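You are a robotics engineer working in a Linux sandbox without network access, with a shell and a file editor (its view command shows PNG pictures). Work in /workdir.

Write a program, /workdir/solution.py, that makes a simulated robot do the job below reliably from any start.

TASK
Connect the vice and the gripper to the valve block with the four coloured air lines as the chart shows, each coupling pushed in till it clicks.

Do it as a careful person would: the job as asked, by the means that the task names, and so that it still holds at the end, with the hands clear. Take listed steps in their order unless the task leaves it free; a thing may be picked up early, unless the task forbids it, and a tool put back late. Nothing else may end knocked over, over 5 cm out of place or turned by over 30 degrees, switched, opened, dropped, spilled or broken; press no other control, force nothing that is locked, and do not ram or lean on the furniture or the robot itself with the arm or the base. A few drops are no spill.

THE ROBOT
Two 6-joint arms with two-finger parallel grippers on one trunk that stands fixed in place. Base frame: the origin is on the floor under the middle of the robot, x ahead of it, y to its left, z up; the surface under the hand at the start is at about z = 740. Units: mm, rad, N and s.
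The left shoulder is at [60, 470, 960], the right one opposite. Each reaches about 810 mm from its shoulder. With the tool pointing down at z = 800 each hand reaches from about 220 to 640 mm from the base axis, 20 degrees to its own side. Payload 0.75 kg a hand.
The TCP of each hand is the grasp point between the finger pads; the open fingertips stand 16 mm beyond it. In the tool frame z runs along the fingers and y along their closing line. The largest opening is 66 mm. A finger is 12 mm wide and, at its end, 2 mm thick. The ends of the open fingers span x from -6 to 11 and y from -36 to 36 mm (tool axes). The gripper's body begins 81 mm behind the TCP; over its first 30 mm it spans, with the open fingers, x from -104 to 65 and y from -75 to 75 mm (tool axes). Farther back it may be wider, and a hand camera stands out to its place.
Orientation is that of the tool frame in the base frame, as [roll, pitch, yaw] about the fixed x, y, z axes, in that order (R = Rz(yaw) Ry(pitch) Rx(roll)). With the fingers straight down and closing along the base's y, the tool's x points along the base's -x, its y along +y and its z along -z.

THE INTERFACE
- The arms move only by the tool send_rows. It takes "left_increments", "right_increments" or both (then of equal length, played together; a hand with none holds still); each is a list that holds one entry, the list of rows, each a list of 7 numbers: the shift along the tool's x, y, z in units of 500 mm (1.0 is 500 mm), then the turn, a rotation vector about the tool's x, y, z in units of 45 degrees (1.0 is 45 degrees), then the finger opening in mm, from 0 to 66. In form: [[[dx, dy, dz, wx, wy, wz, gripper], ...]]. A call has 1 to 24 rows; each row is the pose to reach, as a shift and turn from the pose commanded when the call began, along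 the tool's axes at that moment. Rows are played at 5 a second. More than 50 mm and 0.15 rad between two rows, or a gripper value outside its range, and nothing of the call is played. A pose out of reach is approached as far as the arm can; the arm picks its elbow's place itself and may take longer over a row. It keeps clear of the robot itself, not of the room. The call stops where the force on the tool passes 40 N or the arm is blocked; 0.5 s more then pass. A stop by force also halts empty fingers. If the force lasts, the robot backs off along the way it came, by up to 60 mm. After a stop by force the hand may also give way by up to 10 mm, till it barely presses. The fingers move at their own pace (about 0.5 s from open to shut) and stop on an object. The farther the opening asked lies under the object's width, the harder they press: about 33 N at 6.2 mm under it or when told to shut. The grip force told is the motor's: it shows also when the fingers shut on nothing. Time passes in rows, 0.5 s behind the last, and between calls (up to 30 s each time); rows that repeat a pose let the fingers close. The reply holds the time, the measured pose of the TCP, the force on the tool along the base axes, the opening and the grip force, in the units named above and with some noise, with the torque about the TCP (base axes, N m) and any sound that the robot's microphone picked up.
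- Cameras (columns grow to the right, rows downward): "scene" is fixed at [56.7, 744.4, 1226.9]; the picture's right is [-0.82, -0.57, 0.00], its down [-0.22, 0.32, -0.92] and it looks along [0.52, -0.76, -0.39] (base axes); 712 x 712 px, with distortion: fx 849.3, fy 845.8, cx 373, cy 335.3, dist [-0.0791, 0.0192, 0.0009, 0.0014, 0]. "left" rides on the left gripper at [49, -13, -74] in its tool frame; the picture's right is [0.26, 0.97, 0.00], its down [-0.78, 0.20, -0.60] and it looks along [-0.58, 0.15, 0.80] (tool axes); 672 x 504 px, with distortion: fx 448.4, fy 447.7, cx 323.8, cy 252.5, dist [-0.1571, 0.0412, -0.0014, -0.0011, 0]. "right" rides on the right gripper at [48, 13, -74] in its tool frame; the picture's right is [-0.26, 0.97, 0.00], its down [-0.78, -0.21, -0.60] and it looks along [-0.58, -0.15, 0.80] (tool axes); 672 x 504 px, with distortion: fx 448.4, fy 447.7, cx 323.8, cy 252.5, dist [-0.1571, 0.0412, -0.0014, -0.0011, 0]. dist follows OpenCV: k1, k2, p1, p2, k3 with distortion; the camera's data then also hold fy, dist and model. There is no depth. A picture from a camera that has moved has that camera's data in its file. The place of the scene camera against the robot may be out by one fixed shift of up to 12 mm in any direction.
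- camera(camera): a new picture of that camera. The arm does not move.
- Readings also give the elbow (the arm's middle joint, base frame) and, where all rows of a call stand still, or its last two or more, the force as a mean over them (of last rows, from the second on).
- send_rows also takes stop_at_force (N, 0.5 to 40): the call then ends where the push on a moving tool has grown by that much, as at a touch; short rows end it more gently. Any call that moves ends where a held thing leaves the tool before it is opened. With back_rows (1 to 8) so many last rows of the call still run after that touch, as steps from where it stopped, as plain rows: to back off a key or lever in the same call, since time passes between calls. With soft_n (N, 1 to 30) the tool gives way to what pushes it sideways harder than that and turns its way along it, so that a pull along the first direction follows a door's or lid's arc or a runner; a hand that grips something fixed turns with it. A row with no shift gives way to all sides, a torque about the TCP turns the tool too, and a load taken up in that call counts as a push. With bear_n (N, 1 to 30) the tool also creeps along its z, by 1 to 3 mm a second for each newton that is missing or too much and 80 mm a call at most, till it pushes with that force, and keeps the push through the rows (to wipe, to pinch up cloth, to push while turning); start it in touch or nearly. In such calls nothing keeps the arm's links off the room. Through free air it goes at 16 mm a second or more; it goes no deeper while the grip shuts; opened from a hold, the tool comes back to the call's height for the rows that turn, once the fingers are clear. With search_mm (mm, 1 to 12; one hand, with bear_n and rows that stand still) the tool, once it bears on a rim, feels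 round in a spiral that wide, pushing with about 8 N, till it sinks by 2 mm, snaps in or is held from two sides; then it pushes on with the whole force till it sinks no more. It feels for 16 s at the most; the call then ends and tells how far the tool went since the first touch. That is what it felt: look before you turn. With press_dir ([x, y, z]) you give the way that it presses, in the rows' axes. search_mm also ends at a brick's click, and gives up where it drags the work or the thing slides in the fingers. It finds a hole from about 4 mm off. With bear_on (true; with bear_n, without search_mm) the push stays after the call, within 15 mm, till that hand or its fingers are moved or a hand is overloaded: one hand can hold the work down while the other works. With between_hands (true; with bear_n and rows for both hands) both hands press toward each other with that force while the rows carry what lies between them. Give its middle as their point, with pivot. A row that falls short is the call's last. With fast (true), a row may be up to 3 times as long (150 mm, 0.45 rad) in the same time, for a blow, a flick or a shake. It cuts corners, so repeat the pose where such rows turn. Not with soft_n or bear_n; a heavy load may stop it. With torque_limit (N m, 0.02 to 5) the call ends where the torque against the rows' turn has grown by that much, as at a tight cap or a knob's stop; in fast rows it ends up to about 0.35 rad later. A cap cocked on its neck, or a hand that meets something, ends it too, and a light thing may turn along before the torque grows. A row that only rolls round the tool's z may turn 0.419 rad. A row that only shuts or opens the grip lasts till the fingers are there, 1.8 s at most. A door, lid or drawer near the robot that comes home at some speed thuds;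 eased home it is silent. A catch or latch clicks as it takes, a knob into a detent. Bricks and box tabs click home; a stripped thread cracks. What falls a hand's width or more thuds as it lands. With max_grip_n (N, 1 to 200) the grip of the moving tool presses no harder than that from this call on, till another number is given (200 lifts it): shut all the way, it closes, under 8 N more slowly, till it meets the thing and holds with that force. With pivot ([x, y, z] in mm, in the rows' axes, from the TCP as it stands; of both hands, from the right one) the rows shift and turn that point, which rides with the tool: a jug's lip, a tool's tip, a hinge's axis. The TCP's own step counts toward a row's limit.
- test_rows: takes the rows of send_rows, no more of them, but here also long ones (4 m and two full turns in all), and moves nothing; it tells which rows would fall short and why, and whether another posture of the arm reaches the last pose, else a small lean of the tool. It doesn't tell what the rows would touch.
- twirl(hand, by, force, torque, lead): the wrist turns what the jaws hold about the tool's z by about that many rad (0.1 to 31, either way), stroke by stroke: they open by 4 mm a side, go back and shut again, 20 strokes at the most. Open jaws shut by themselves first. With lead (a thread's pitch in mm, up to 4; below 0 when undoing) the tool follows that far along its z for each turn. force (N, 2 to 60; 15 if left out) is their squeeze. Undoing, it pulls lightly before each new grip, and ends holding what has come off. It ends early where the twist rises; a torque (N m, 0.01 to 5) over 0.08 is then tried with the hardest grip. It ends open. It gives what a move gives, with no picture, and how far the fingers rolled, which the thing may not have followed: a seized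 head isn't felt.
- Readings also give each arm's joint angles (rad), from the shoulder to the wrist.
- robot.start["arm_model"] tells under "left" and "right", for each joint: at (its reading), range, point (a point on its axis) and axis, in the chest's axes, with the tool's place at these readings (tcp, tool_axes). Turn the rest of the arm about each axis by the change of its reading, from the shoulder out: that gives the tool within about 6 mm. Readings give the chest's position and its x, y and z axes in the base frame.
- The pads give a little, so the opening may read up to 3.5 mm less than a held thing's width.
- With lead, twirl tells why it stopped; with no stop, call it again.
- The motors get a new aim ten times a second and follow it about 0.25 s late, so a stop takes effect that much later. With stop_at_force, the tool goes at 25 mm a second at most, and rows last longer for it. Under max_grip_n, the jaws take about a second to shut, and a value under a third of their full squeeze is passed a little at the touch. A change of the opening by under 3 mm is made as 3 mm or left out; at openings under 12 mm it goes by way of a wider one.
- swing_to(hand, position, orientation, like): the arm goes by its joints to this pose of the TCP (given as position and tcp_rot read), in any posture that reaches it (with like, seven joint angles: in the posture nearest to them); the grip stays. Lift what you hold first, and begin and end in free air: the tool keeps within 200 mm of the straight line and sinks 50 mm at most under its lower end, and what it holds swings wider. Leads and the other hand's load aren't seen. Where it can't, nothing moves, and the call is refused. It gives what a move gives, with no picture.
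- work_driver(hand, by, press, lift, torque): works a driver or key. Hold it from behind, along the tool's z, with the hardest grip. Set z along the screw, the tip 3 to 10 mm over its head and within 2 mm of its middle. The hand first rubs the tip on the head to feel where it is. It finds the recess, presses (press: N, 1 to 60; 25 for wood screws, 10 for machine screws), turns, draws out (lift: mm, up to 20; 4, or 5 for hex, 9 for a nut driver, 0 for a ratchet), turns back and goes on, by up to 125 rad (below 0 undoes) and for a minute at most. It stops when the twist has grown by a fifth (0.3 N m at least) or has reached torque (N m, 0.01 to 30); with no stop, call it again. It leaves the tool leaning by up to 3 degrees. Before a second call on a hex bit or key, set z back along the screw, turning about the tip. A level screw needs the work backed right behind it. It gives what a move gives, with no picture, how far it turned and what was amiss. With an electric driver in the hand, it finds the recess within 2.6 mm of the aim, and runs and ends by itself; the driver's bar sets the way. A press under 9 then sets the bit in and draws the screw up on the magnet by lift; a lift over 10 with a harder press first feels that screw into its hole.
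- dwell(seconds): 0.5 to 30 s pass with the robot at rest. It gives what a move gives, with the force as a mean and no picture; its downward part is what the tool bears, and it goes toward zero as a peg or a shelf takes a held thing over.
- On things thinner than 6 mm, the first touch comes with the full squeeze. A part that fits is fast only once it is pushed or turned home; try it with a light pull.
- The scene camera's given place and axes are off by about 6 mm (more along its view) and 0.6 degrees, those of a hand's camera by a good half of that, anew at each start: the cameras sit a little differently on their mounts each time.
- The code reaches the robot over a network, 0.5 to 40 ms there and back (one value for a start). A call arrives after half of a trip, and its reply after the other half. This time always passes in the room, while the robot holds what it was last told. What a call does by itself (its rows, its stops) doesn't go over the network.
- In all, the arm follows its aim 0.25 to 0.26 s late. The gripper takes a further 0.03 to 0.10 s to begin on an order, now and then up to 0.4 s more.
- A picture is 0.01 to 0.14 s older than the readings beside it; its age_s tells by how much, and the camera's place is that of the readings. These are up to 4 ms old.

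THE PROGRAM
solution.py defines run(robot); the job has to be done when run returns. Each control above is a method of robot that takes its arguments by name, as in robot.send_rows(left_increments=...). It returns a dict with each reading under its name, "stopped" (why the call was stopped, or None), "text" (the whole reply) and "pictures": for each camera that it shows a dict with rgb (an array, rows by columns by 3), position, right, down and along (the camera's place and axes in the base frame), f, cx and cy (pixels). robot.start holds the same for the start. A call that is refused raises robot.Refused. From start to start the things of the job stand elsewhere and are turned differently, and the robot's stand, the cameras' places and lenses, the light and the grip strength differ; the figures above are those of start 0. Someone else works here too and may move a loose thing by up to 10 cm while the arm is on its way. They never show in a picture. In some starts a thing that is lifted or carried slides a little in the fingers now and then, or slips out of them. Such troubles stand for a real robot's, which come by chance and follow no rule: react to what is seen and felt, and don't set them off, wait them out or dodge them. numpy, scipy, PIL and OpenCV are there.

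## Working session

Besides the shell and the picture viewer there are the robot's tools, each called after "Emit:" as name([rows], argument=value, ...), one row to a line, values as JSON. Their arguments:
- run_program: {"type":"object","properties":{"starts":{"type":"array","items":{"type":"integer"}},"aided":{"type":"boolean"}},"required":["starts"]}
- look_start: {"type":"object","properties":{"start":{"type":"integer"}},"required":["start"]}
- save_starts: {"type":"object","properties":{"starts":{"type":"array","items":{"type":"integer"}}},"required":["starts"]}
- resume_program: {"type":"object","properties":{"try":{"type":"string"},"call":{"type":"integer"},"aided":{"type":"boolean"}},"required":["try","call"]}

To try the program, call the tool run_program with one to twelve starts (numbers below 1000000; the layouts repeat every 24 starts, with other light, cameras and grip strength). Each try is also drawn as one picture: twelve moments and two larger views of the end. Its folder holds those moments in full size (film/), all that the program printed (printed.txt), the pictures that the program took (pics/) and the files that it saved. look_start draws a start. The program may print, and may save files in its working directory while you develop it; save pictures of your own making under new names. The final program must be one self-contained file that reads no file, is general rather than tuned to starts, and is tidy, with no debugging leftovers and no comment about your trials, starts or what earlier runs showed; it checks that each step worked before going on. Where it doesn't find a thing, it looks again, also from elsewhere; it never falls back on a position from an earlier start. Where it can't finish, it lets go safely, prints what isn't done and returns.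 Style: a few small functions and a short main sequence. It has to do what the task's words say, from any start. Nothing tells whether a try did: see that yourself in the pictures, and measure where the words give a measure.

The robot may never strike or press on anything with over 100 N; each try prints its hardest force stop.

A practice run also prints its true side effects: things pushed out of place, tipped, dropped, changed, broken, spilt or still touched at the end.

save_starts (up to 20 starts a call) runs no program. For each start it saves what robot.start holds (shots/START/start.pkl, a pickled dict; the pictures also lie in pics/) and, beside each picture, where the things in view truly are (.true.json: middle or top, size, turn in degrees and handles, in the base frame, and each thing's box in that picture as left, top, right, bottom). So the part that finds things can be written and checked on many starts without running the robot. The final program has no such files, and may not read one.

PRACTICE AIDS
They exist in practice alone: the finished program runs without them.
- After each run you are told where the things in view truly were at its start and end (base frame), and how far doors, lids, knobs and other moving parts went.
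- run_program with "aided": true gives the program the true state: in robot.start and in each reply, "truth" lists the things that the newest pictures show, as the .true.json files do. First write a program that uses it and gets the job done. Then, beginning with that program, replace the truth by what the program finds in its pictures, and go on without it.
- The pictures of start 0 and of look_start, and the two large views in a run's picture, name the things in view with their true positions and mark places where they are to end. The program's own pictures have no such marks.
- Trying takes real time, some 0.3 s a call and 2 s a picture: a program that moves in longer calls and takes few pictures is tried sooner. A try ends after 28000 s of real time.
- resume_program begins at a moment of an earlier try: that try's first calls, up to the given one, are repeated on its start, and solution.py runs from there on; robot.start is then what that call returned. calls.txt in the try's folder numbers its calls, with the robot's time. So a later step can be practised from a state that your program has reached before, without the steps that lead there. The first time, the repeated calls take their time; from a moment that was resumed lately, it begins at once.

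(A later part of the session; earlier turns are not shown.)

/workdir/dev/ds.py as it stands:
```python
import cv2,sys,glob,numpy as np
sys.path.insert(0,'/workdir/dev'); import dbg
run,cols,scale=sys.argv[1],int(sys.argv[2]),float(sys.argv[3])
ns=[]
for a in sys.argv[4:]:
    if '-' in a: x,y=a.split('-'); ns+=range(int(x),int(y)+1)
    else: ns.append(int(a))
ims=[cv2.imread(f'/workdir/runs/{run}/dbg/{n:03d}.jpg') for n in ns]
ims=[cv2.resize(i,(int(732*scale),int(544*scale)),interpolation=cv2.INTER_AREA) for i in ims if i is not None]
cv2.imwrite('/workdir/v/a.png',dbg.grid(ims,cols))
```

Emit:
run_program(starts=[29,68,46,71,25,30,33,42])

```text
start 29: the program ran to its end; ended at 1066 s after 636 calls; force stops 0; side effects: none; picture: runs/037_start29/film.png
truly, at the start (base frame, mm): blue air line middle [523.0, 277.0, 744.0]; blue coupling middle [424.0, 173.0, 747.0], turned 46.0 degrees; blue coupling middle [463.0, 145.0, 747.0], turned 45.0 degrees; yellow air line middle [422.0, -314.0, 744.0]; yellow coupling middle [384.0, -175.0, 747.0], turned 42.0 degrees; yellow coupling middle [431.0, -170.0, 747.0], turned 118.0 degrees; red air line middle [407.0, -174.0, 746.0]; red coupling middle [397.0, -33.0, 747.0], turned 38.0 degrees; red coupling middle [445.0, -36.0, 747.0], turned 99.0 degrees; green air line middle [305.0, 253.0, 744.0]; green coupling middle [306.0, 110.0, 747.0], turned 125.0 degrees; green coupling middle [353.0, 118.0, 747.0], turned 88.0 degrees
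truly, at the end (base frame, mm): blue air line middle [403.0, 56.0, 764.0]; blue coupling middle [533.0, -60.0, 782.0], turned 87.0 degrees; blue coupling middle [533.0, 176.0, 782.0], turned 91.0 degrees; yellow air line middle [404.0, 101.0, 763.0]; yellow coupling middle [533.0, 224.0, 782.0], turned -89.0 degrees; yellow coupling middle [533.0, -20.0, 782.0], turned 90.0 degrees; red air line middle [403.0, -99.0, 767.0]; red coupling middle [533.0, 20.0, 782.0], turned -89.0 degrees; red coupling middle [533.0, -224.0, 782.0], turned 89.0 degrees; green air line middle [404.0, -58.0, 763.0]; green coupling middle [533.0, -176.0, 782.0], turned -91.0 degrees; green coupling middle [533.0, 60.0, 782.0], turned 91.0 degrees
All eight couplings clicked home.

start 68: the program ran to its end; ended at 1045 s after 632 calls; force stops 0; side effects: none; picture: runs/037_start68/film.png
truly, at the start (base frame, mm): blue air line middle [375.0, 188.0, 747.0]; blue coupling middle [412.0, 45.0, 748.0], turned -125.0 degrees; blue coupling middle [474.0, 82.0, 748.0], turned -56.0 degrees; yellow air line middle [359.0, -222.0, 744.0]; yellow coupling middle [318.0, -84.0, 747.0], turned 47.0 degrees; yellow coupling middle [366.0, -78.0, 747.0], turned 121.0 degrees; red air line middle [486.0, -203.0, 744.0]; red coupling middle [448.0, -65.0, 747.0], turned 102.0 degrees; red coupling middle [495.0, -60.0, 747.0], turned 99.0 degrees; green air line middle [391.0, 151.0, 745.0]; green coupling middle [306.0, 33.0, 748.0], turned -118.0 degrees; green coupling middle [354.0, 13.0, 747.0], turned 44.0 degrees; air line chart middle [796.0, -117.0, 873.0], turned -89.0 degrees
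truly, at the end (base frame, mm): blue air line middle [403.0, 59.0, 763.0]; blue coupling middle [533.0, -59.0, 781.0], turned -93.0 degrees; blue coupling middle [533.0, 176.0, 782.0], turned 92.0 degrees; yellow air line middle [404.0, 102.0, 765.0]; yellow coupling middle [533.0, -20.0, 782.0], turned 91.0 degrees; red air line middle [405.0, -100.0, 766.0]; red coupling middle [533.0, 20.0, 782.0], turned 89.0 degrees; red coupling middle [533.0, -224.0, 782.0], turned 89.0 degrees; green air line middle [423.0, -59.0, 767.0]; green coupling middle [533.0, -176.0, 782.0], turned 88.0 degrees; green coupling middle [533.0, 60.0, 782.0], turned -83.0 degrees
All eight couplings clicked home.

start 46: the program ran to its end; ended at 969 s after 578 calls; force stops 0; side effects: none; picture: runs/037_start46/film.png
truly, at the start (base frame, mm): blue air line middle [369.0, 150.0, 748.0]; blue coupling middle [428.0, 17.0, 748.0], turned -60.0 degrees; blue coupling middle [461.0, 41.0, 748.0], turned -59.0 degrees; yellow air line middle [271.0, -293.0, 744.0]; yellow coupling middle [302.0, -152.0, 747.0], turned 111.0 degrees; red air line middle [420.0, -235.0, 744.0]; red coupling middle [421.0, -91.0, 747.0], turned 86.0 degrees; red coupling middle [468.0, -100.0, 747.0], turned 83.0 degrees; green air line middle [360.0, 99.0, 745.0]; green coupling middle [284.0, -24.0, 747.0], turned -17.0 degrees; green coupling middle [329.0, -40.0, 747.0], turned -15.0 degrees
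truly, at the end (base frame, mm): blue air line middle [365.0, -42.0, 770.0]; blue coupling middle [483.0, -160.0, 782.0], turned 90.0 degrees; blue coupling middle [483.0, 76.0, 782.0], turned 90.0 degrees; yellow air line middle [353.0, -8.0, 774.0]; yellow coupling middle [483.0, 124.0, 782.0], turned -89.0 degrees; yellow coupling middle [483.0, -120.0, 782.0], turned 87.0 degrees; red air line middle [355.0, -199.0, 766.0]; red coupling middle [483.0, -80.0, 782.0], turned 85.0 degrees; red coupling middle [483.0, -324.0, 782.0], turned 89.0 degrees; green air line middle [354.0, -156.0, 761.0]; green coupling middle [483.0, -276.0, 782.0], turned -94.0 degrees; green coupling middle [483.0, -40.0, 782.0], turned -89.0 degrees
All eight couplings clicked home.

start 71: the program ran to its end; ended at 1079 s after 657 calls; force stops 0; side effects: none; picture: runs/037_start71/film.png
truly, at the start (base frame, mm): blue air line middle [496.0, 200.0, 744.0]; blue coupling middle [431.0, 73.0, 747.0], turned 59.0 degrees; blue coupling middle [476.0, 56.0, 747.0], turned 61.0 degrees; yellow air line middle [351.0, -303.0, 745.0]; yellow coupling middle [315.0, -162.0, 747.0], turned 43.0 degrees; yellow coupling middle [347.0, -163.0, 748.0], turned -75.0 degrees; red air line middle [394.0, -236.0, 745.0]; red coupling middle [423.0, -97.0, 747.0], turned -18.0 degrees; red coupling middle [469.0, -111.0, 747.0], turned -7.0 degrees; green air line middle [386.0, 223.0, 744.0]; green coupling middle [332.0, 90.0, 747.0], turned 95.0 degrees; green coupling middle [379.0, 79.0, 747.0], turned 64.0 degrees
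truly, at the end (base frame, mm): blue air line middle [403.0, 53.0, 763.0]; blue coupling middle [533.0, -60.0, 782.0], turned -91.0 degrees; blue coupling middle [533.0, 176.0, 782.0], turned 98.0 degrees; yellow air line middle [404.0, 103.0, 764.0]; yellow coupling middle [533.0, 224.0, 782.0], turned 10.0 degrees; yellow coupling middle [533.0, -20.0, 782.0], turned 90.0 degrees; red air line middle [411.0, -106.0, 771.0]; red coupling middle [533.0, 20.0, 782.0], turned 88.0 degrees; red coupling middle [533.0, -224.0, 782.0], turned 89.0 degrees; green air line middle [403.0, -57.0, 763.0]; green coupling middle [533.0, -176.0, 782.0], turned -93.0 degrees; green coupling middle [533.0, 60.0, 781.0], turned 93.0 degrees
All eight couplings clicked home.

start 25: the program ran to its end; ended at 3349 s after 1997 calls; force stops 5, the hardest at 40 N; side effects: al green line a on the floor; al green line b on the floor; picture: runs/037_start25/film.png
truly, at the start (base frame, mm): blue air line middle [466.0, 274.0, 744.0]; blue coupling middle [399.0, 146.0, 747.0], turned 46.0 degrees; blue coupling middle [445.0, 131.0, 747.0], turned 85.0 degrees; yellow air line middle [291.0, -245.0, 744.0]; yellow coupling middle [306.0, -101.0, 747.0], turned -10.0 degrees; yellow coupling middle [352.0, -114.0, 747.0], turned 11.0 degrees; red air line middle [499.0, -247.0, 744.0]; red coupling middle [449.0, -113.0, 747.0], turned 107.0 degrees; red coupling middle [496.0, -104.0, 747.0], turned 104.0 degrees; green air line middle [271.0, 114.0, 742.0]; green coupling middle [326.0, -19.0, 747.0], turned -136.0 degrees; green coupling middle [367.0, 7.0, 747.0], turned -155.0 degrees
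truly, at the end (base frame, mm): blue air line middle [414.0, 25.0, 762.0]; blue coupling middle [533.0, -60.0, 782.0], turned 91.0 degrees; blue coupling middle [533.0, 176.0, 782.0], turned 91.0 degrees; yellow air line middle [405.0, 103.0, 761.0]; yellow coupling middle [533.0, 224.0, 782.0], turned -88.0 degrees; yellow coupling middle [533.0, -20.0, 782.0], turned 87.0 degrees; red air line middle [409.0, -111.0, 767.0]; red coupling middle [533.0, 20.0, 782.0], turned -77.0 degrees; red coupling middle [533.0, -224.0, 782.0], turned 89.0 degrees; green air line middle [244.0, -41.0, 46.0]
Not connected: valve A, gripper OPEN

start 30: the program ran to its end; ended at 1166 s after 695 calls; force stops 1, the hardest at 40 N; side effects: none; picture: runs/037_start30/film.png
truly, at the start (base frame, mm): blue air line middle [375.0, 177.0, 744.0]; blue coupling middle [416.0, 38.0, 747.0], turned 75.0 degrees; blue coupling middle [458.0, 59.0, 747.0], turned 128.0 degrees; yellow air line middle [332.0, -287.0, 744.0]; yellow coupling middle [299.0, -146.0, 747.0], turned 43.0 degrees; yellow coupling middle [347.0, -143.0, 747.0], turned 117.0 degrees; red air line middle [484.0, -207.0, 744.0]; red coupling middle [412.0, -83.0, 747.0], turned 117.0 degrees; red coupling middle [456.0, -66.0, 747.0], turned 114.0 degrees; green air line middle [278.0, 226.0, 743.0]; green coupling middle [326.0, 91.0, 747.0], turned -144.0 degrees; green coupling middle [361.0, 110.0, 747.0], turned -159.0 degrees
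truly, at the end (base frame, mm): blue air line middle [404.0, 55.0, 767.0]; blue coupling middle [533.0, -60.0, 782.0], turned 91.0 degrees; blue coupling middle [533.0, 176.0, 782.0], turned 91.0 degrees; yellow air line middle [404.0, 103.0, 765.0]; yellow coupling middle [533.0, 224.0, 782.0], turned 59.0 degrees; yellow coupling middle [533.0, -20.0, 782.0], turned 89.0 degrees; red air line middle [404.0, -101.0, 774.0]; red coupling middle [533.0, 20.0, 782.0], turned 89.0 degrees; red coupling middle [533.0, -224.0, 782.0], turned 88.0 degrees; green air line middle [411.0, -78.0, 769.0]; green coupling middle [533.0, -176.0, 782.0], turned -90.0 degrees; green coupling middle [533.0, 60.0, 782.0], turned -88.0 degrees
All eight couplings clicked home.

start 33: the program ran to its end; ended at 1122 s after 676 calls; force stops 0; side effects: none; picture: runs/037_start33/film.png
truly, at the start (base frame, mm): blue air line middle [457.0, 256.0, 744.0]; blue coupling middle [418.0, 118.0, 747.0], turned 58.0 degrees; blue coupling middle [465.0, 113.0, 747.0], turned 97.0 degrees; yellow air line middle [315.0, -254.0, 744.0]; yellow coupling middle [321.0, -110.0, 747.0], turned 121.0 degrees; red air line middle [387.0, -132.0, 744.0]; red coupling middle [377.0, 11.0, 747.0], turned 90.0 degrees; red coupling middle [425.0, 6.0, 747.0], turned 88.0 degrees; green air line middle [323.0, 288.0, 744.0]; green coupling middle [303.0, 146.0, 747.0], turned 59.0 degrees
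truly, at the end (base frame, mm): blue air line middle [352.0, 65.0, 765.0]; blue coupling middle [483.0, -60.0, 782.0], turned -94.0 degrees; blue coupling middle [483.0, 176.0, 782.0], turned 91.0 degrees; yellow air line middle [358.0, 92.0, 762.0]; yellow coupling middle [483.0, 224.0, 782.0], turned 89.0 degrees; yellow coupling middle [483.0, -20.0, 782.0], turned 90.0 degrees; red air line middle [355.0, -100.0, 765.0]; red coupling middle [483.0, 20.0, 782.0], turned 89.0 degrees; red coupling middle [483.0, -224.0, 782.0], turned 88.0 degrees; green air line middle [354.0, -56.0, 761.0]; green coupling middle [483.0, -176.0, 782.0], turned -91.0 degrees; green coupling middle [483.0, 60.0, 782.0], turned -92.0 degrees
All eight couplings clicked home.

start 42: the program ran to its end; ended at 1069 s after 649 calls; force stops 0; side effects: none; picture: runs/037_start42/film.png
truly, at the start (base frame, mm): blue air line middle [430.0, 213.0, 744.0]; blue coupling middle [421.0, 69.0, 747.0], turned 70.0 degrees; blue coupling middle [469.0, 74.0, 747.0], turned 109.0 degrees; yellow air line middle [291.0, -147.0, 744.0]; yellow coupling middle [266.0, -5.0, 747.0], turned 40.0 degrees; yellow coupling middle [314.0, -5.0, 747.0], turned 114.0 degrees; red air line middle [404.0, -211.0, 744.0]; red coupling middle [381.0, -69.0, 747.0], turned 95.0 degrees; red coupling middle [429.0, -70.0, 747.0], turned 93.0 degrees; green air line middle [278.0, 238.0, 744.0]; green coupling middle [259.0, 96.0, 747.0], turned 110.0 degrees; green coupling middle [307.0, 97.0, 747.0], turned 79.0 degrees; air line chart middle [752.0, -10.0, 873.0], turned -97.0 degrees
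truly, at the end (base frame, mm): blue air line middle [353.0, 57.0, 766.0]; blue coupling middle [483.0, -60.0, 782.0], turned 91.0 degrees; blue coupling middle [483.0, 176.0, 782.0], turned 91.0 degrees; yellow air line middle [358.0, 81.0, 761.0]; yellow coupling middle [483.0, 224.0, 782.0], turned -88.0 degrees; yellow coupling middle [483.0, -20.0, 782.0], turned -89.0 degrees; red air line middle [355.0, -100.0, 767.0]; red coupling middle [483.0, 20.0, 782.0], turned 90.0 degrees; red coupling middle [483.0, -224.0, 782.0], turned 86.0 degrees; green air line middle [384.0, -49.0, 768.0]; green coupling middle [483.0, 60.0, 782.0], turned 91.0 degrees; green coupling middle [483.0, -176.0, 782.0], turned 90.0 degrees
All eight couplings clicked home.
```

```bash
cd /workdir; python3 dev/an.py '037_*' | grep -v "^@[0-9]* p[0-9]*$" | cut -c1-170 | awk '/=====/{n=0} {n++; if(n<26) print}'; grep -n "ASIDE\|HAUL\|ORDER\|EV \|FAST\|gripped" runs/037_start25/log.txt | head -24 | cut -c1-220
```

```text
===== 037_start25
@37 p15 ygbr H(0.03,l) w5 H(0.01,r) w5 H(1.43,l) w5
@117 p31 r yellow 299,-97,72>vO/None c0.0 w15 put0.64
@134 p34 r yellow 415,-83,-30>C/12 c0.0 w15 put0.17 FAIL
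@158 p39 r yellow 428,-21,0>C/12 c0.0 w15 f. *. OK
@190 p46 l yellow 434,114,40>vO/0 c0.0 w16 f. *. OK
@234 p57 l green 394,322,-68>gO/None c0.0 w14 put0.86
@267 p67 r green 435,-106,-20>gO/0 c0.0 w14 f *. OK
@314 p80 B H(0.15,r) w4 [F] fast
@357 p92 B H(0.38,r) w4 [pop]
@400 p104 l green 435,-84,-22>A/0 c1.03 w13 [slip] fast
@415 p107 l green 433,-73,-18>A/0 c0.36 w14 f *. OK
@456 p118 l blue 420,291,-92>D/None c0.0 w16 put0.67
@471 p121 l blue 458,206,32>vC/0 c1.48 w14 put0.29 FAIL
@501 p128 r blue 436,-66,-32>D/0 c0.0 w15 f... R15... R9.. *. OK
@548 p134 l blue 415,166,24>vC/0 c0.12 w14 f *. OK
@579 p141 r red 429,-292,90>B/None c0.0 w15 put0.66 FAIL
@600 p145 l red 354,-17,20>B/-12 c0.0 w15 f... *. OK
@631 p151 r red 414,-137,-54>gC/0 c0.0 w15 f. *. OK
@664 p158 kO w15.... kC w14.... kA w14.... kB w15.... kC w15.... kD w15.... kO w0 kC w15....
@773 p158 B H(0.46,l) w4 [F] fast
@819 p170 B H(0.82,r) w0
@861 p182 B H(2.02,r) w0
@902 p194 B H(1.53,l) w2
@944 p206 B H(1.84,l) w0
===== 037_start29
@37 p15 ygbr H(0.12,l) w0 H(0.09,r) w4 H(0.32,l) w5 H(0.62,l) w4
@138 p35 r yellow 387,-178,98>vO/None c0.0 w15 put0.7
@155 p38 r yellow 477,-118,-22>C/12 c0.0 w15 f *. OK
@188 p45 l yellow 463,100,32>vO/0 c0.0 w15 f. *. OK
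@232 p56 l green 290,294,-100>gO/None c0.0 w15 put0.86
@248 p59 l green 425,231,50>A/0 c0.0 w15 f... *. OK
@283 p66 r green 436,-86,-40>gO/0 c0.0 w15 f.... *. OK
@330 p77 l blue 460,295,-98>D/None c0.0 w15 put0.68
@346 p80 r blue 437,-89,-44>D/0 c0.0 w15 put0.37 FAIL
@375 p87 l blue 487,196,22>vC/0 c0.0 w15 f. *. OK
@408 p94 r blue 427,-67,-44>D/0 c0.0 w15 f... *. OK
@439 p100 r red 474,-359,90>B/None c0.0 w15 put1.28
@455 p103 l red 438,89,30>B/-12 c0.0 w15 f *. OK
@487 p110 r red 432,-197,-50>gC/0 c0.0 w15 f. *. OK
@520 p117 kO w15.... kC w15.... kA w15.... kB w15.... kC w15.... kD w15.... kO w13.... kC w15....
===== 037_start30
@37 p15 ygbr H(0.02,l) w5 H(0.0,r) w5 H(1.2,l) w5
@116 p31 r yellow 295,-144,90>vO/None c0.0 w15 put0.71
@132 p34 r yellow 431,-70,-20>C/12 c0.0 w15 f... *. OK
@167 p41 l yellow 444,113,40>vO/0 c0.0 w15 f... *. OK
@213 p52 l green 296,277,-92>gO/None c0.0 w15 put0.83
@229 p55 l green 425,204,40>A/0 c2.8! B H(1.35,l) w5
@262 p62 l green 371,159,86>A/0 c0.72 w13 f....... R9.. *. OK
@304 p68 r green 496,-50,-32>gO/0 c1.69! w5 put0.26
@324 p71 r green 410,-175,-78>gO/0 c0.0 w15 f... *. OK
@367 p81 l blue 385,294,-100>D/None c0.0 w15 put0.91
@384 p84 r blue 451,-78,-52>D/0 c0.1 w13 f. *. OK
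@417 p91 l blue 486,224,48>vC/0 c1.38! w5 put0.3
@437 p94 l blue 402,307,70>vC/0 c0.0 w13 f *. OK
@466 p100 r red 417,-295,90>B/None c0.0 w15 put0.67 FAIL
@487 p104 l red 415,104,20>B/-12 c0.2 w16 f.. *. OK
@526 p113 r red 434,-129,-30>gC/0 c1.89 w13 put0.17 FAIL
@552 p119 [F] r red 433,-233,-62>gC/0 c0.0 w15 f *. OK
@579 p125 kO w15.... kC w13.... kA w14.... kB w14.... kC w15.... kD w13.... kO w14.... kC w15....
===== 037_start33
@37 p15 ygbr H(0.04,l) w5 H(0.0,r) w5 H(0.16,l) w5
@115 p31 r yellow 270,-116,100>vO/None c0.0 w15 put0.64
@132 p34 r yellow 388,-35,-20>C/0 c0.0 w15 f... *. OK
@168 p41 l yellow 384,126,40>vO/0 c0.0 w15 f.... R9... *. OK
@222 p52 l green 261,296,-92>gO/None c0.0 w15 put0.83
@238 p55 l green 368,209,50>A/0 c2.09! w0
@256 p58 l green 366,207,50>A/0 c2.18 w13 f. *. OK
@289 p65 r green 379,-120,-42>gO/0 c0.0 w15 f. *. OK
@333 p76 l blue 386,291,-88>D/None c0.0 w15 put0.67
@349 p79 l blue 424,224,44>vC/0 c2.32! w5 put0.31
@369 p82 r blue 378,-79,-40>D/0 c0.0 w15 f *. OK
@402 p89 l blue 350,194,38>vC/0 c2.28
@415 p93 l blue 346,194,50>vC/0 c1.2! w7 put0.37
@442 p98 l blue 365,246,60>vC/0 c0.0 w15 f... *. OK
@473 p104 r red 352,-284,98>B/12 c0.0 w15 [slip] fast
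@489 p107 r red 348,-288,100>B/12 c0.12 w13 f *. OK
@517 p113 r red 442,-220,-40>gC/0 c0.0 w15 f f. *. OK
@560 p122 kO w13.... kC w13.... kA w13.... kB w13.... kC w15.... kD w15.... kO w15.... kC w13....
===== 037_start42
@37 p15 ygbr H(0.0,l) w5 H(0.0,r) w5 H(0.24,l) w5
@115 p31 l yellow 269,-6,90>vO/0 c0.28 w15 [slip] fast
@132 p34 l yellow 271,-9,90>vO/0 c0.56 w15 f. *. OK
@163 p40 l yellow 416,67,-38>C/-12 c0.0 w15 f. *. OK
@204 p50 l green 284,289,-100>gO/None c0.0 w15 put0.82
@220 p53 l green 380,-126,-50>A/0 c0.22 w15 f. *. OK
@267 p66 l green 407,193,20>gO/None c1.22! w7 put0.63
@301 p75 [thud] r green 427,-43,-50>gO/0 c1.34! w0
@320 p78 r green 427,-43,-50>gO/0 c1.16 w15 [slip] fast
@335 p81 B H(2.03,r) w0
@356 p85 r green 432,-49,-52>gO/0 c0.48 w15 f *. OK
@396 p95 l blue 383,293,-90>D/None c0.0 w15 put0.84
@413 p98 l blue 410,240,22>vC/0 c0.0 w15 f. *. OK
@444 p104 r blue 388,28,-36>D/0 c0.98 w15 f *. OK
@473 p110 r red 366,-295,90>B/12 c0.0 w15 f. *. OK
@503 p116 r red 445,-231,-40>gC/0 c0.08 w15 f *. OK
@533 p122 kO w15.... kC w15.... kA w15.... kB w13.... kC w15.... kD w14.... kO w13.... kC w15....
===== 037_start46
@35 p14 gbyr H(0.0,l) w5 H(0.02,r) w5 H(0.2,r) w5
@114 p30 r green 288,-29,-100>gO/0 c1.0! w15 put0.46
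@133 p32 r green 383,-265,-10>gO/0 c0.0 w15 f. *. OK
@163 p38 r green 397,-117,40>A/0 c0.0 w15 f. *. OK
@203 p48 l blue 432,325,-72>D/None c0.0 w13 put0.84
@227 p54 l blue 450,259,38>vC/0 c0.0 w13 f. *. OK
@257 p60 r blue 400,-14,-20>D/0 c0.0 w13 f. *. OK
@298 p70 r yellow 278,-431,90>vO/None c0.75 w14 put0.95
@314 p73 r yellow 292,-237,-64>C/0 c0.0 w15 f. *. OK
@348 p80 l yellow 389,119,50>vO/0 c0.0 w15 f *. OK
@380 p87 r red 403,-384,80>B/0 c0.0 w15 f. *. OK
@410 p93 r red 448,-324,-42>gC/0 c0.89 w13 put0.18 FAIL
@431 p97 r red 392,-324,-50>gC/0 c0.0 w15 f. *. OK
@462 p103 kO w15.... kC w13.... kA w13.... kB w15.... kC w15.... kD w13.... kO w15.... kC w13....
===== 037_start68
@46 p18 ygbr H(0.09,l) w4 H(0.0,r) w5 H(0.0,l) w5
@127 p34 r yellow 317,-89,100>vO/None c0.0 w15 put0.61
@144 p37 r yellow 436,-20,-10>C/12 c0.0 w15 f *. OK
@176 p44 l yellow 448,114,40>vO/0 c0.0 w15 f. *. OK
@220 p55 l green 350,289,-100>gO/None c0.27 w15 [slip] fast
@234 p58 l green 355,290,-102>gO/None c1.1! w6 put0.82
@250 p60 l green 384,52,50>A/0 c0.66 w14 put0.29 FAIL
@274 p65 l green 483,56,0>A/0 c0.0 w15 f. *. OK
@303 p71 r green 440,-71,-66>gO/0 c0.0 w15 f. *. OK
@344 p81 l blue 448,307,-90>D/None c0.0 w15 put0.78
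@361 p84 r blue 455,-99,-38>D/0 c0.0 w15 put0.56 FAIL
@390 p91 r blue 399,-171,-20>D/0 c0.0 w15 f *. OK
@422 p98 l blue 420,85,48>vC/0 c0.0 w15 f. *. OK
@454 p105 r red 437,-293,90>B/None c0.0 w15 f. *. OK
@485 p111 r red 492,-228,-40>gC/0 c0.0 w15 f. *. OK
@516 p117 kO w15.... kC w15.... kA w15.... kB w13.... kC w15.... kD w13.... kO w13.... kC w15....
===== 037_start71
@37 p15 ygbr H(0.0,l) w5 H(0.0,r) w5 H(0.0,l) w5
@119 p31 r yellow 319,-166,92>vO/None c0.0 w15 put0.72
@136 p34 r yellow 450,-137,-30>C/12 c0.0 w15 f. *. OK
@170 p41 l yellow 453,102,40>vO/0 c0.0 w15 f... *. OK
@217 p52 l green 325,297,-90>gO/None c0.0 w16 [slip] fast
@231 p55 l green 323,301,-94>gO/None c0.15 w15 put0.85
@248 p58 l green 417,228,50>A/0 c0.0 w16 f *. OK
@281 p65 r green 439,-85,-40>gO/0 c0.0 w15 f. *. OK
@324 p76 l blue 449,293,-90>D/None c0.0 w15 put0.68
@341 p79 l blue 479,214,36>vC/0 c1.75 w13 put0.29 FAIL
@371 p86 r blue 435,-79,-40>D/0 c0.0 w15 f... *. OK
@406 p93 l blue 436,129,30>vC/0 c0.0 w15 [thud] [slip] fast
@424 p97 l blue 456,139,42>vC/0 c0.0 w15 f. *. OK
@454 p103 r red 437,-370,90>B/None c0.0 w13 put1.28
@473 p106 l red 416,100,30>B/-12 c0.04 w15 f... *. OK
@508 p113 r red 416,-185,-44>gC/0 c0.0 w15 f. *. OK
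@541 p120 kO w15.... kC w15.... kA w15.... kB w14.... kC w15.... kD w15.... kO w15.... kC w15....
62:ORDER ['yellow', 'green', 'blue', 'red'] {'red': 80.0, 'yellow': 180.0, 'green': 180.0, 'blue': 80.0}
63:ASIDE blue [] 80 290 249.06
64:HAUL 0.03 left [491.2 378.4 755.1] hpr[-179.7   18.  -180. ] 3 [460.9 536.9 765.1] hpr[-163.3   18.   180. ]
71:gripped 5.0 32.7 1
86:ASIDE red [] 80 290 243.07
87:HAUL 0.01 right [ 505.9 -346.8  755.1] hpr[ 174.   18. -180.] 3 [ 460.5 -533.1  765.1] hpr[164.9  18.  180. ]
95:gripped 5.0 33.4 1
110:ASIDE green [] 180 340 202.45
111:HAUL 1.43 left [284.  146.5 756.7] hpr[ 118.6   17.6 -167.4] 3 [364.1 491.7 766.7] hpr[ 106.9   17.6 -167.4]
118:gripped 5.0 33.2 4
147:gripped 15.2 33.0 1
170:gripped 15.2 32.6 1
197:gripped 15.2 33.2 1
221:EV 187 heard: snap
243:gripped 15.5 32.4 1
267:EV 220 heard: snap
315:gripped 13.5 33.2 1
353:gripped 13.5 32.9 1
375:EV 311 heard: snap
414:HAUL 0.15 right [ 324.7 -145.7  756.7] hpr[  -4.    17.6 -167.4] 3 [ 339.4 -352.9  766.7] hpr[ -68.1   17.6 -167.4]
420:gripped 3.5 32.9 4
422:EV 354 stopped in row 9 (right hand): the force on the tool passed its limit at 40 N (the readings are from after the stop); the commanded pose is now the measured one
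424:FAST [ 6.4  5.1 -7.8] 3.8
460:HAUL 0.38 right [ 296.3 -145.7  756.7] hpr[163.7  17.6 167.4] 3 [392.5  46.4 766.7] hpr[-137.8   17.6  167.4]
```

View /workdir/runs/037_start25/film.png

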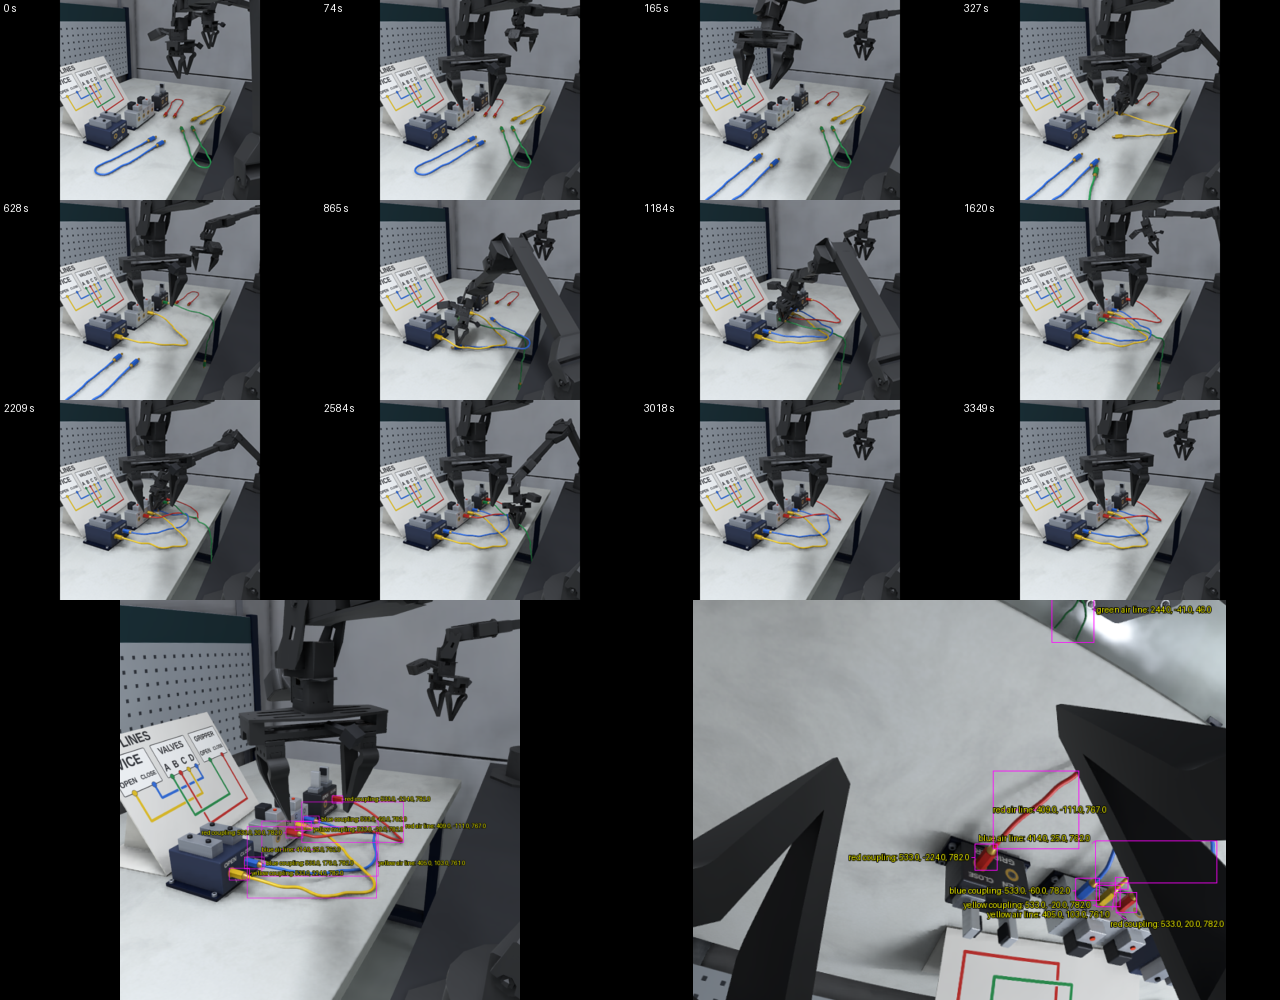

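```bash
cd /workdir && python3 dev/ds.py 037_start25 5 0.42 24 27 28 31 57 58 59 64 65 66 67 68 74 75 76 77 78 79 80 81 82 83 84 85 86 87 88 89 90 91; sed -n '300,325p;345,356p;405,430p;455,475p' runs/037_start25/log.txt | cut -c1-190
```

```text
  pic 63 over []
    mv r t=442.9 [ 411. -321. 1043.] [ 15.   0. -20.] err [ 1.4  1.  -1.4] 1.1 F[-9.8 -3.4 -3.8] w66.0
  pic 64 over []
    mv r t=445.3 [ 290. -380. 1010.] [40.  0. -0.] err [-1.2  1.5  2.5] 1.2 F[5.4 2.4 2.4] w66.0
    mv l t=447.6 [ 412.  319. 1043.] [-15.   0. -20.] err [ 0.6  0.9 -4. ] 0.8 F[-7.9  3.9 -3.4] w66.0
  pic 65 over [([393.0, 325.0, 748.0], -68, 1.0)]
WORK left green [393.5 321.8 747.5] hpr[-68.   0.   0.] gripper OPEN None
    mv l t=452.2 [377. 364. 842.] [-68.   0.   8.] err [ 2.1 -1.1  0.5] 0.3 F[ 0.9 -0.1  3.8] w66.0
  pic 66 lying [394.6 321.1 745.1] hpr[-67.8  -1.4  17.6] 1.0
grip 0.0 True [-3.2  0.  12.7] hpr[-180.  -18. -180.]
    mv l t=455.2 [389. 334. 777.] [-68.   0.  18.] err [-0.2 -0.2  0.6] 0.4 F[-4.8  1.4  4. ] w28.0
  pic 67 lying [395.1 321.1 747.1] hpr[-67.8  -1.5   9.8] 0.95
    mv l t=456.4 [391. 330. 768.] [-68.   0.  18.] err [ 2.4 -0.7  0.7] 0.8 F[-2.7  1.1  3.4] w28.0
    mv l t=457.6 [392. 329. 762.] [-68.   0.  18.] err [-1.7 -0.  -0.9] 0.3 F[-5.5  2.6  3.6] w28.0
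    mv l t=458.5 [392. 328. 759.] [-68.   0.  18.] err [-0.7  0.5  0.2] 0.3 F[-4.9  1.5  4. ] w28.0
gripped 13.5 33.2 1
    mv l t=462.1 [390. 336. 848.] [-68.   0.  18.] err [-0.9  2.2 -0.1] 0.5 F[-0.9  0.3 -6.6] w13.5
put 0.86 [ 431.6 -100.6  748.5] hpr[ -0.   0. -20.]
    mv l t=467.4 [424. -96. 833.] [ -0. -20.  18.] err [-0.4  2.8 -8.7] 1.4 F[-9.8 14.5  1.3] w13.5
    mv l t=469.5 [424. -96. 763.] [ -0. -20.  18.] err [ 2.1 -2.2  1.1] 0.4 F[-8.2 11.9  2.9] w13.5
    mv l t=472.1 [412. -85. 805.] [  0. -20.  18.] err [-1.7  1.9 -5.8] 0.5 F[  9.9 -16.3  -5.3] w28.5
state 267 green
    mv l t=473.5 [410. -83. 865.] [  0. -20.  18.] err [-1.4  0.2 -0.7] 0.5 F[ 1.2 -1.3 -5.5] w28.5
    mv l t=480.0 [ 357.  249. 1063.] [-88.   0. -24.] err [0.3 1.  3.3] 1.3 F[ 7.8 -7.   2.7] w66.0
  pic 68 over []
    mv l t=483.2 [ 290.  380. 1010.] [-40.   0.  -0.] err [-3.6 -0.7  1.9] 0.8 F[ 5.5 -2.6  2.6] w66.0
    mv r t=516.6 [393. -90. 842.] [-20.   0.   8.] err [ 1.6 -4.1 -5.8] 1.1 F[2.1 2.5 2.9] w66.0
  pic 76 lying [ 433.6 -108.3  746.6] hpr[-19.7  -1.3  34.2] 0.99
grip 0.0 True [-3.2 -0.  12.7] hpr[180. -18. 180.]
    mv r t=519.5 [ 421. -104.  779.] [-20.   0.  18.] err [-1.5  0.1 -1.2] 0.3 F[-5.4 -7.7  3.4] w28.0
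  pic 77 lying [ 434.2 -107.8  747.7] hpr[-19.6  -1.4  37.1] 0.94
    mv r t=520.8 [ 425. -104.  768.] [-20.   0.  18.] err [-0.4  1.2  0.2] 0.3 F[-5.5 -6.2  3.2] w28.0
    mv r t=521.9 [ 426. -105.  763.] [-20.   0.  18.] err [ 0.7  0.5 -0.5] 0.5 F[0.4 0.5 2.4] w28.0
    mv r t=522.8 [ 427. -105.  760.] [-20.   0.  18.] err [-0.8 -1.1 -0. ] 0.5 F[-6.3 -8.4  2.4] w28.0
gripped 13.5 32.9 1
    mv r t=526.9 [ 420. -104.  849.] [-20.  -0.  18.] err [-2.2 -1.8 -3.8] 0.5 F[ 1.3  1.1 -5.9] w13.5
    mv r t=530.0 [ 477. -179.  795.] [-0. -0. 18.] err [0.9 2.6 2.5] 0.6 F[-8.  -6.1  1.8] w13.5
  pic 78 held [-3.4 -0.2 12.3] hpr[-180.  -16.  155.] 0.8
    mv l t=590.6 [ 357.  249. 1063.] [-88.   0. -24.] err [-0.4  0.9 -3.9] 1.1 F[-5.3  5.3 -2.7] w66.0
    mv l t=592.6 [ 357.  419. 1063.] [-88.   0. -24.] err [ 0.7 -0.8 -0.5] 0.7 F[ 7.6 -3.5  2.6] w66.0
    mv l t=596.0 [ 290.  380. 1010.] [-40.   0.  -0.] err [0.3 0.4 2.2] 0.4 F[ 5.7 -1.7  2. ] w66.0
    mv r t=599.4 [ 356. -421. 1063.] [ 88.   0. -24.] err [ 0.8 -0.1 -4.4] 1.0 F[-6.1 -2.7 -3.3] w66.0
  pic 89 map
  pic 90 map
  pic 91 map
  pic 92 map
BRING [ 256.6 -138.   744. ] [ 341.5 -350.6  744. ]
HAUL 0.15 right [ 324.7 -145.7  756.7] hpr[  -4.    17.6 -167.4] 3 [ 339.4 -352.9  766.7] hpr[ -68.1   17.6 -167.4]
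    mv r t=605.6 [ 337. -156.  869.] [172. -12.  18.] err [ 3.4 -1.8 -1.9] 0.7 F[-6.2 -5.6  1. ] w28.0
    mv r t=608.0 [ 331. -151.  777.] [172. -12.  18.] err [ 0.3 -0.1  1.8] 0.4 F[1.5 0.9 3.4] w28.0
    mv r t=609.3 [ 328. -148.  766.] [172. -12.  18.] err [-0.9 -0.5 -0. ] 0.4 F[-4.8 -4.9  2.8] w28.0
    mv r t=610.2 [ 326. -147.  760.] [172. -12.  18.] err [ 1.1 -0.1  2.5] 0.2 F[-2.6 -6.1 11.8] w28.5
    mv r t=611.1 [ 327. -147.  764.] [172. -12.  18.] err [ 0.4  1.2 -0.4] 0.7 F[ 3.9  3.3 -3.7] w28.0
gripped 3.5 32.9 4
    mv r t=614.6 [ 325. -146.  867.] [172. -12.  18.] err [12.1 -8.5 -5.6] 2.0 F[  9.7  -0.1 -11.1] w3.5
EV 354 stopped in row 9 (right hand): the force on the tool passed its limit at 40 N (the readings are from after the stop); the commanded pose is now the measured one
    mv r t=616.9 [ 339. -353.  767.] [108. -12.  18.] err [ 15.  110.2 104.5] 32.9 F[ 6.4  5.1 -7.8] w3.8
FAST [ 6.4  5.1 -7.8] 3.8
    mv r t=620.6 [ 327. -145.  767.] [172. -12.  18.] err [-5.  -4.1 -2.3] 1.5 F[ 1.1 -1.7  2.3] w3.5
    mv r t=623.7 [ 336. -161.  806.] [172. -12.  19.] err [-7.2  2.3 -4.3] 1.1 F[-0.5 -0.9 -5.4] w27.5
state 357 green
    mv r t=625.0 [ 329. -159.  865.] [172. -11.  20.] err [ 1.2 -0.9  0.9] 0.1 F[ 0.1  0.2 -5.4] w27.5
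    mv r t=631.1 [ 357. -251. 1063.] [ 88.   0. -24.] err [-0.6 -2.  -0.6] 0.5 F[-5.5 -6.  -4.6] w65.5
  pic 93 over []
  pic 101 map
  pic 102 map
  pic 103 map
  pic 104 map
BRING [ 256.6 -140.5  744. ] [391.6  49.4 744. ]
HAUL 0.38 right [ 296.3 -145.7  756.7] hpr[163.7  17.6 167.4] 3 [392.5  46.4 766.7] hpr[-137.8   17.6  167.4]
    mv r t=686.8 [ 281. -151.  869.] [-12.  12.  18.] err [ 3.1 -1.5 -0.4] 1.3 F[-3.4 -6.3 -0.2] w27.5
    mv r t=689.2 [ 289. -148.  777.] [-12.  12.  18.] err [ 0.3  1.2 -0.1] 0.4 F[-2.7 -4.7  4.6] w27.5
    mv r t=690.3 [ 293. -147.  766.] [-12.  12.  18.] err [0.4 0.2 1.1] 0.3 F[-2.4 -3.9  3.3] w27.5
    mv r t=691.4 [ 295. -146.  760.] [-12.  12.  18.] err [-0.5  0.9  2.1] 0.3 F[-10.2 -10.1  17.1] w28.5
    mv r t=692.4 [ 294. -145.  763.] [-12.  12.  18.] err [ 0.2  0.2 -0.7] 0.4 F[ 0.8  2.5 -4.7] w27.5
gripped 3.5 33.2 4
    mv r t=695.8 [ 296. -146.  867.] [-12.  12.  18.] err [ 7.8 -8.  -3. ] 1.4 F[ 5.4 -0.5 -9.5] w3.5
EV 398 heard: pop
    mv r t=701.2 [392.  46. 767.] [46. 12. 18.] err [-12.9   8.7  -0.7] 1.2 F[-5.6 -6.3  2.6] w3.5
    mv r t=704.9 [375.  38. 806.] [47. 12. 17.] err [-2.2  0.2 -4. ] 0.3 F[ 6.9 10.6 -4.8] w27.5
state 400 green
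    mv r t=706.2 [372.  39. 865.] [47. 12. 17.] err [-0.  -2.4 -2.2] 0.3 F[ 0.8  0.7 -5.7] w27.5
    mv r t=710.2 [ 357. -251. 1063.] [ 88.   0. -24.] err [-0.5 -2.   4.1] 1.7 F[7.2 7.1 3.1] w65.5
  pic 105 over [([435.0, -84.0, 748.0], -22, 0.99)]
WORK left green [435.4 -84.  747.5] hpr[-22.   0.   0.] valve A 0
```

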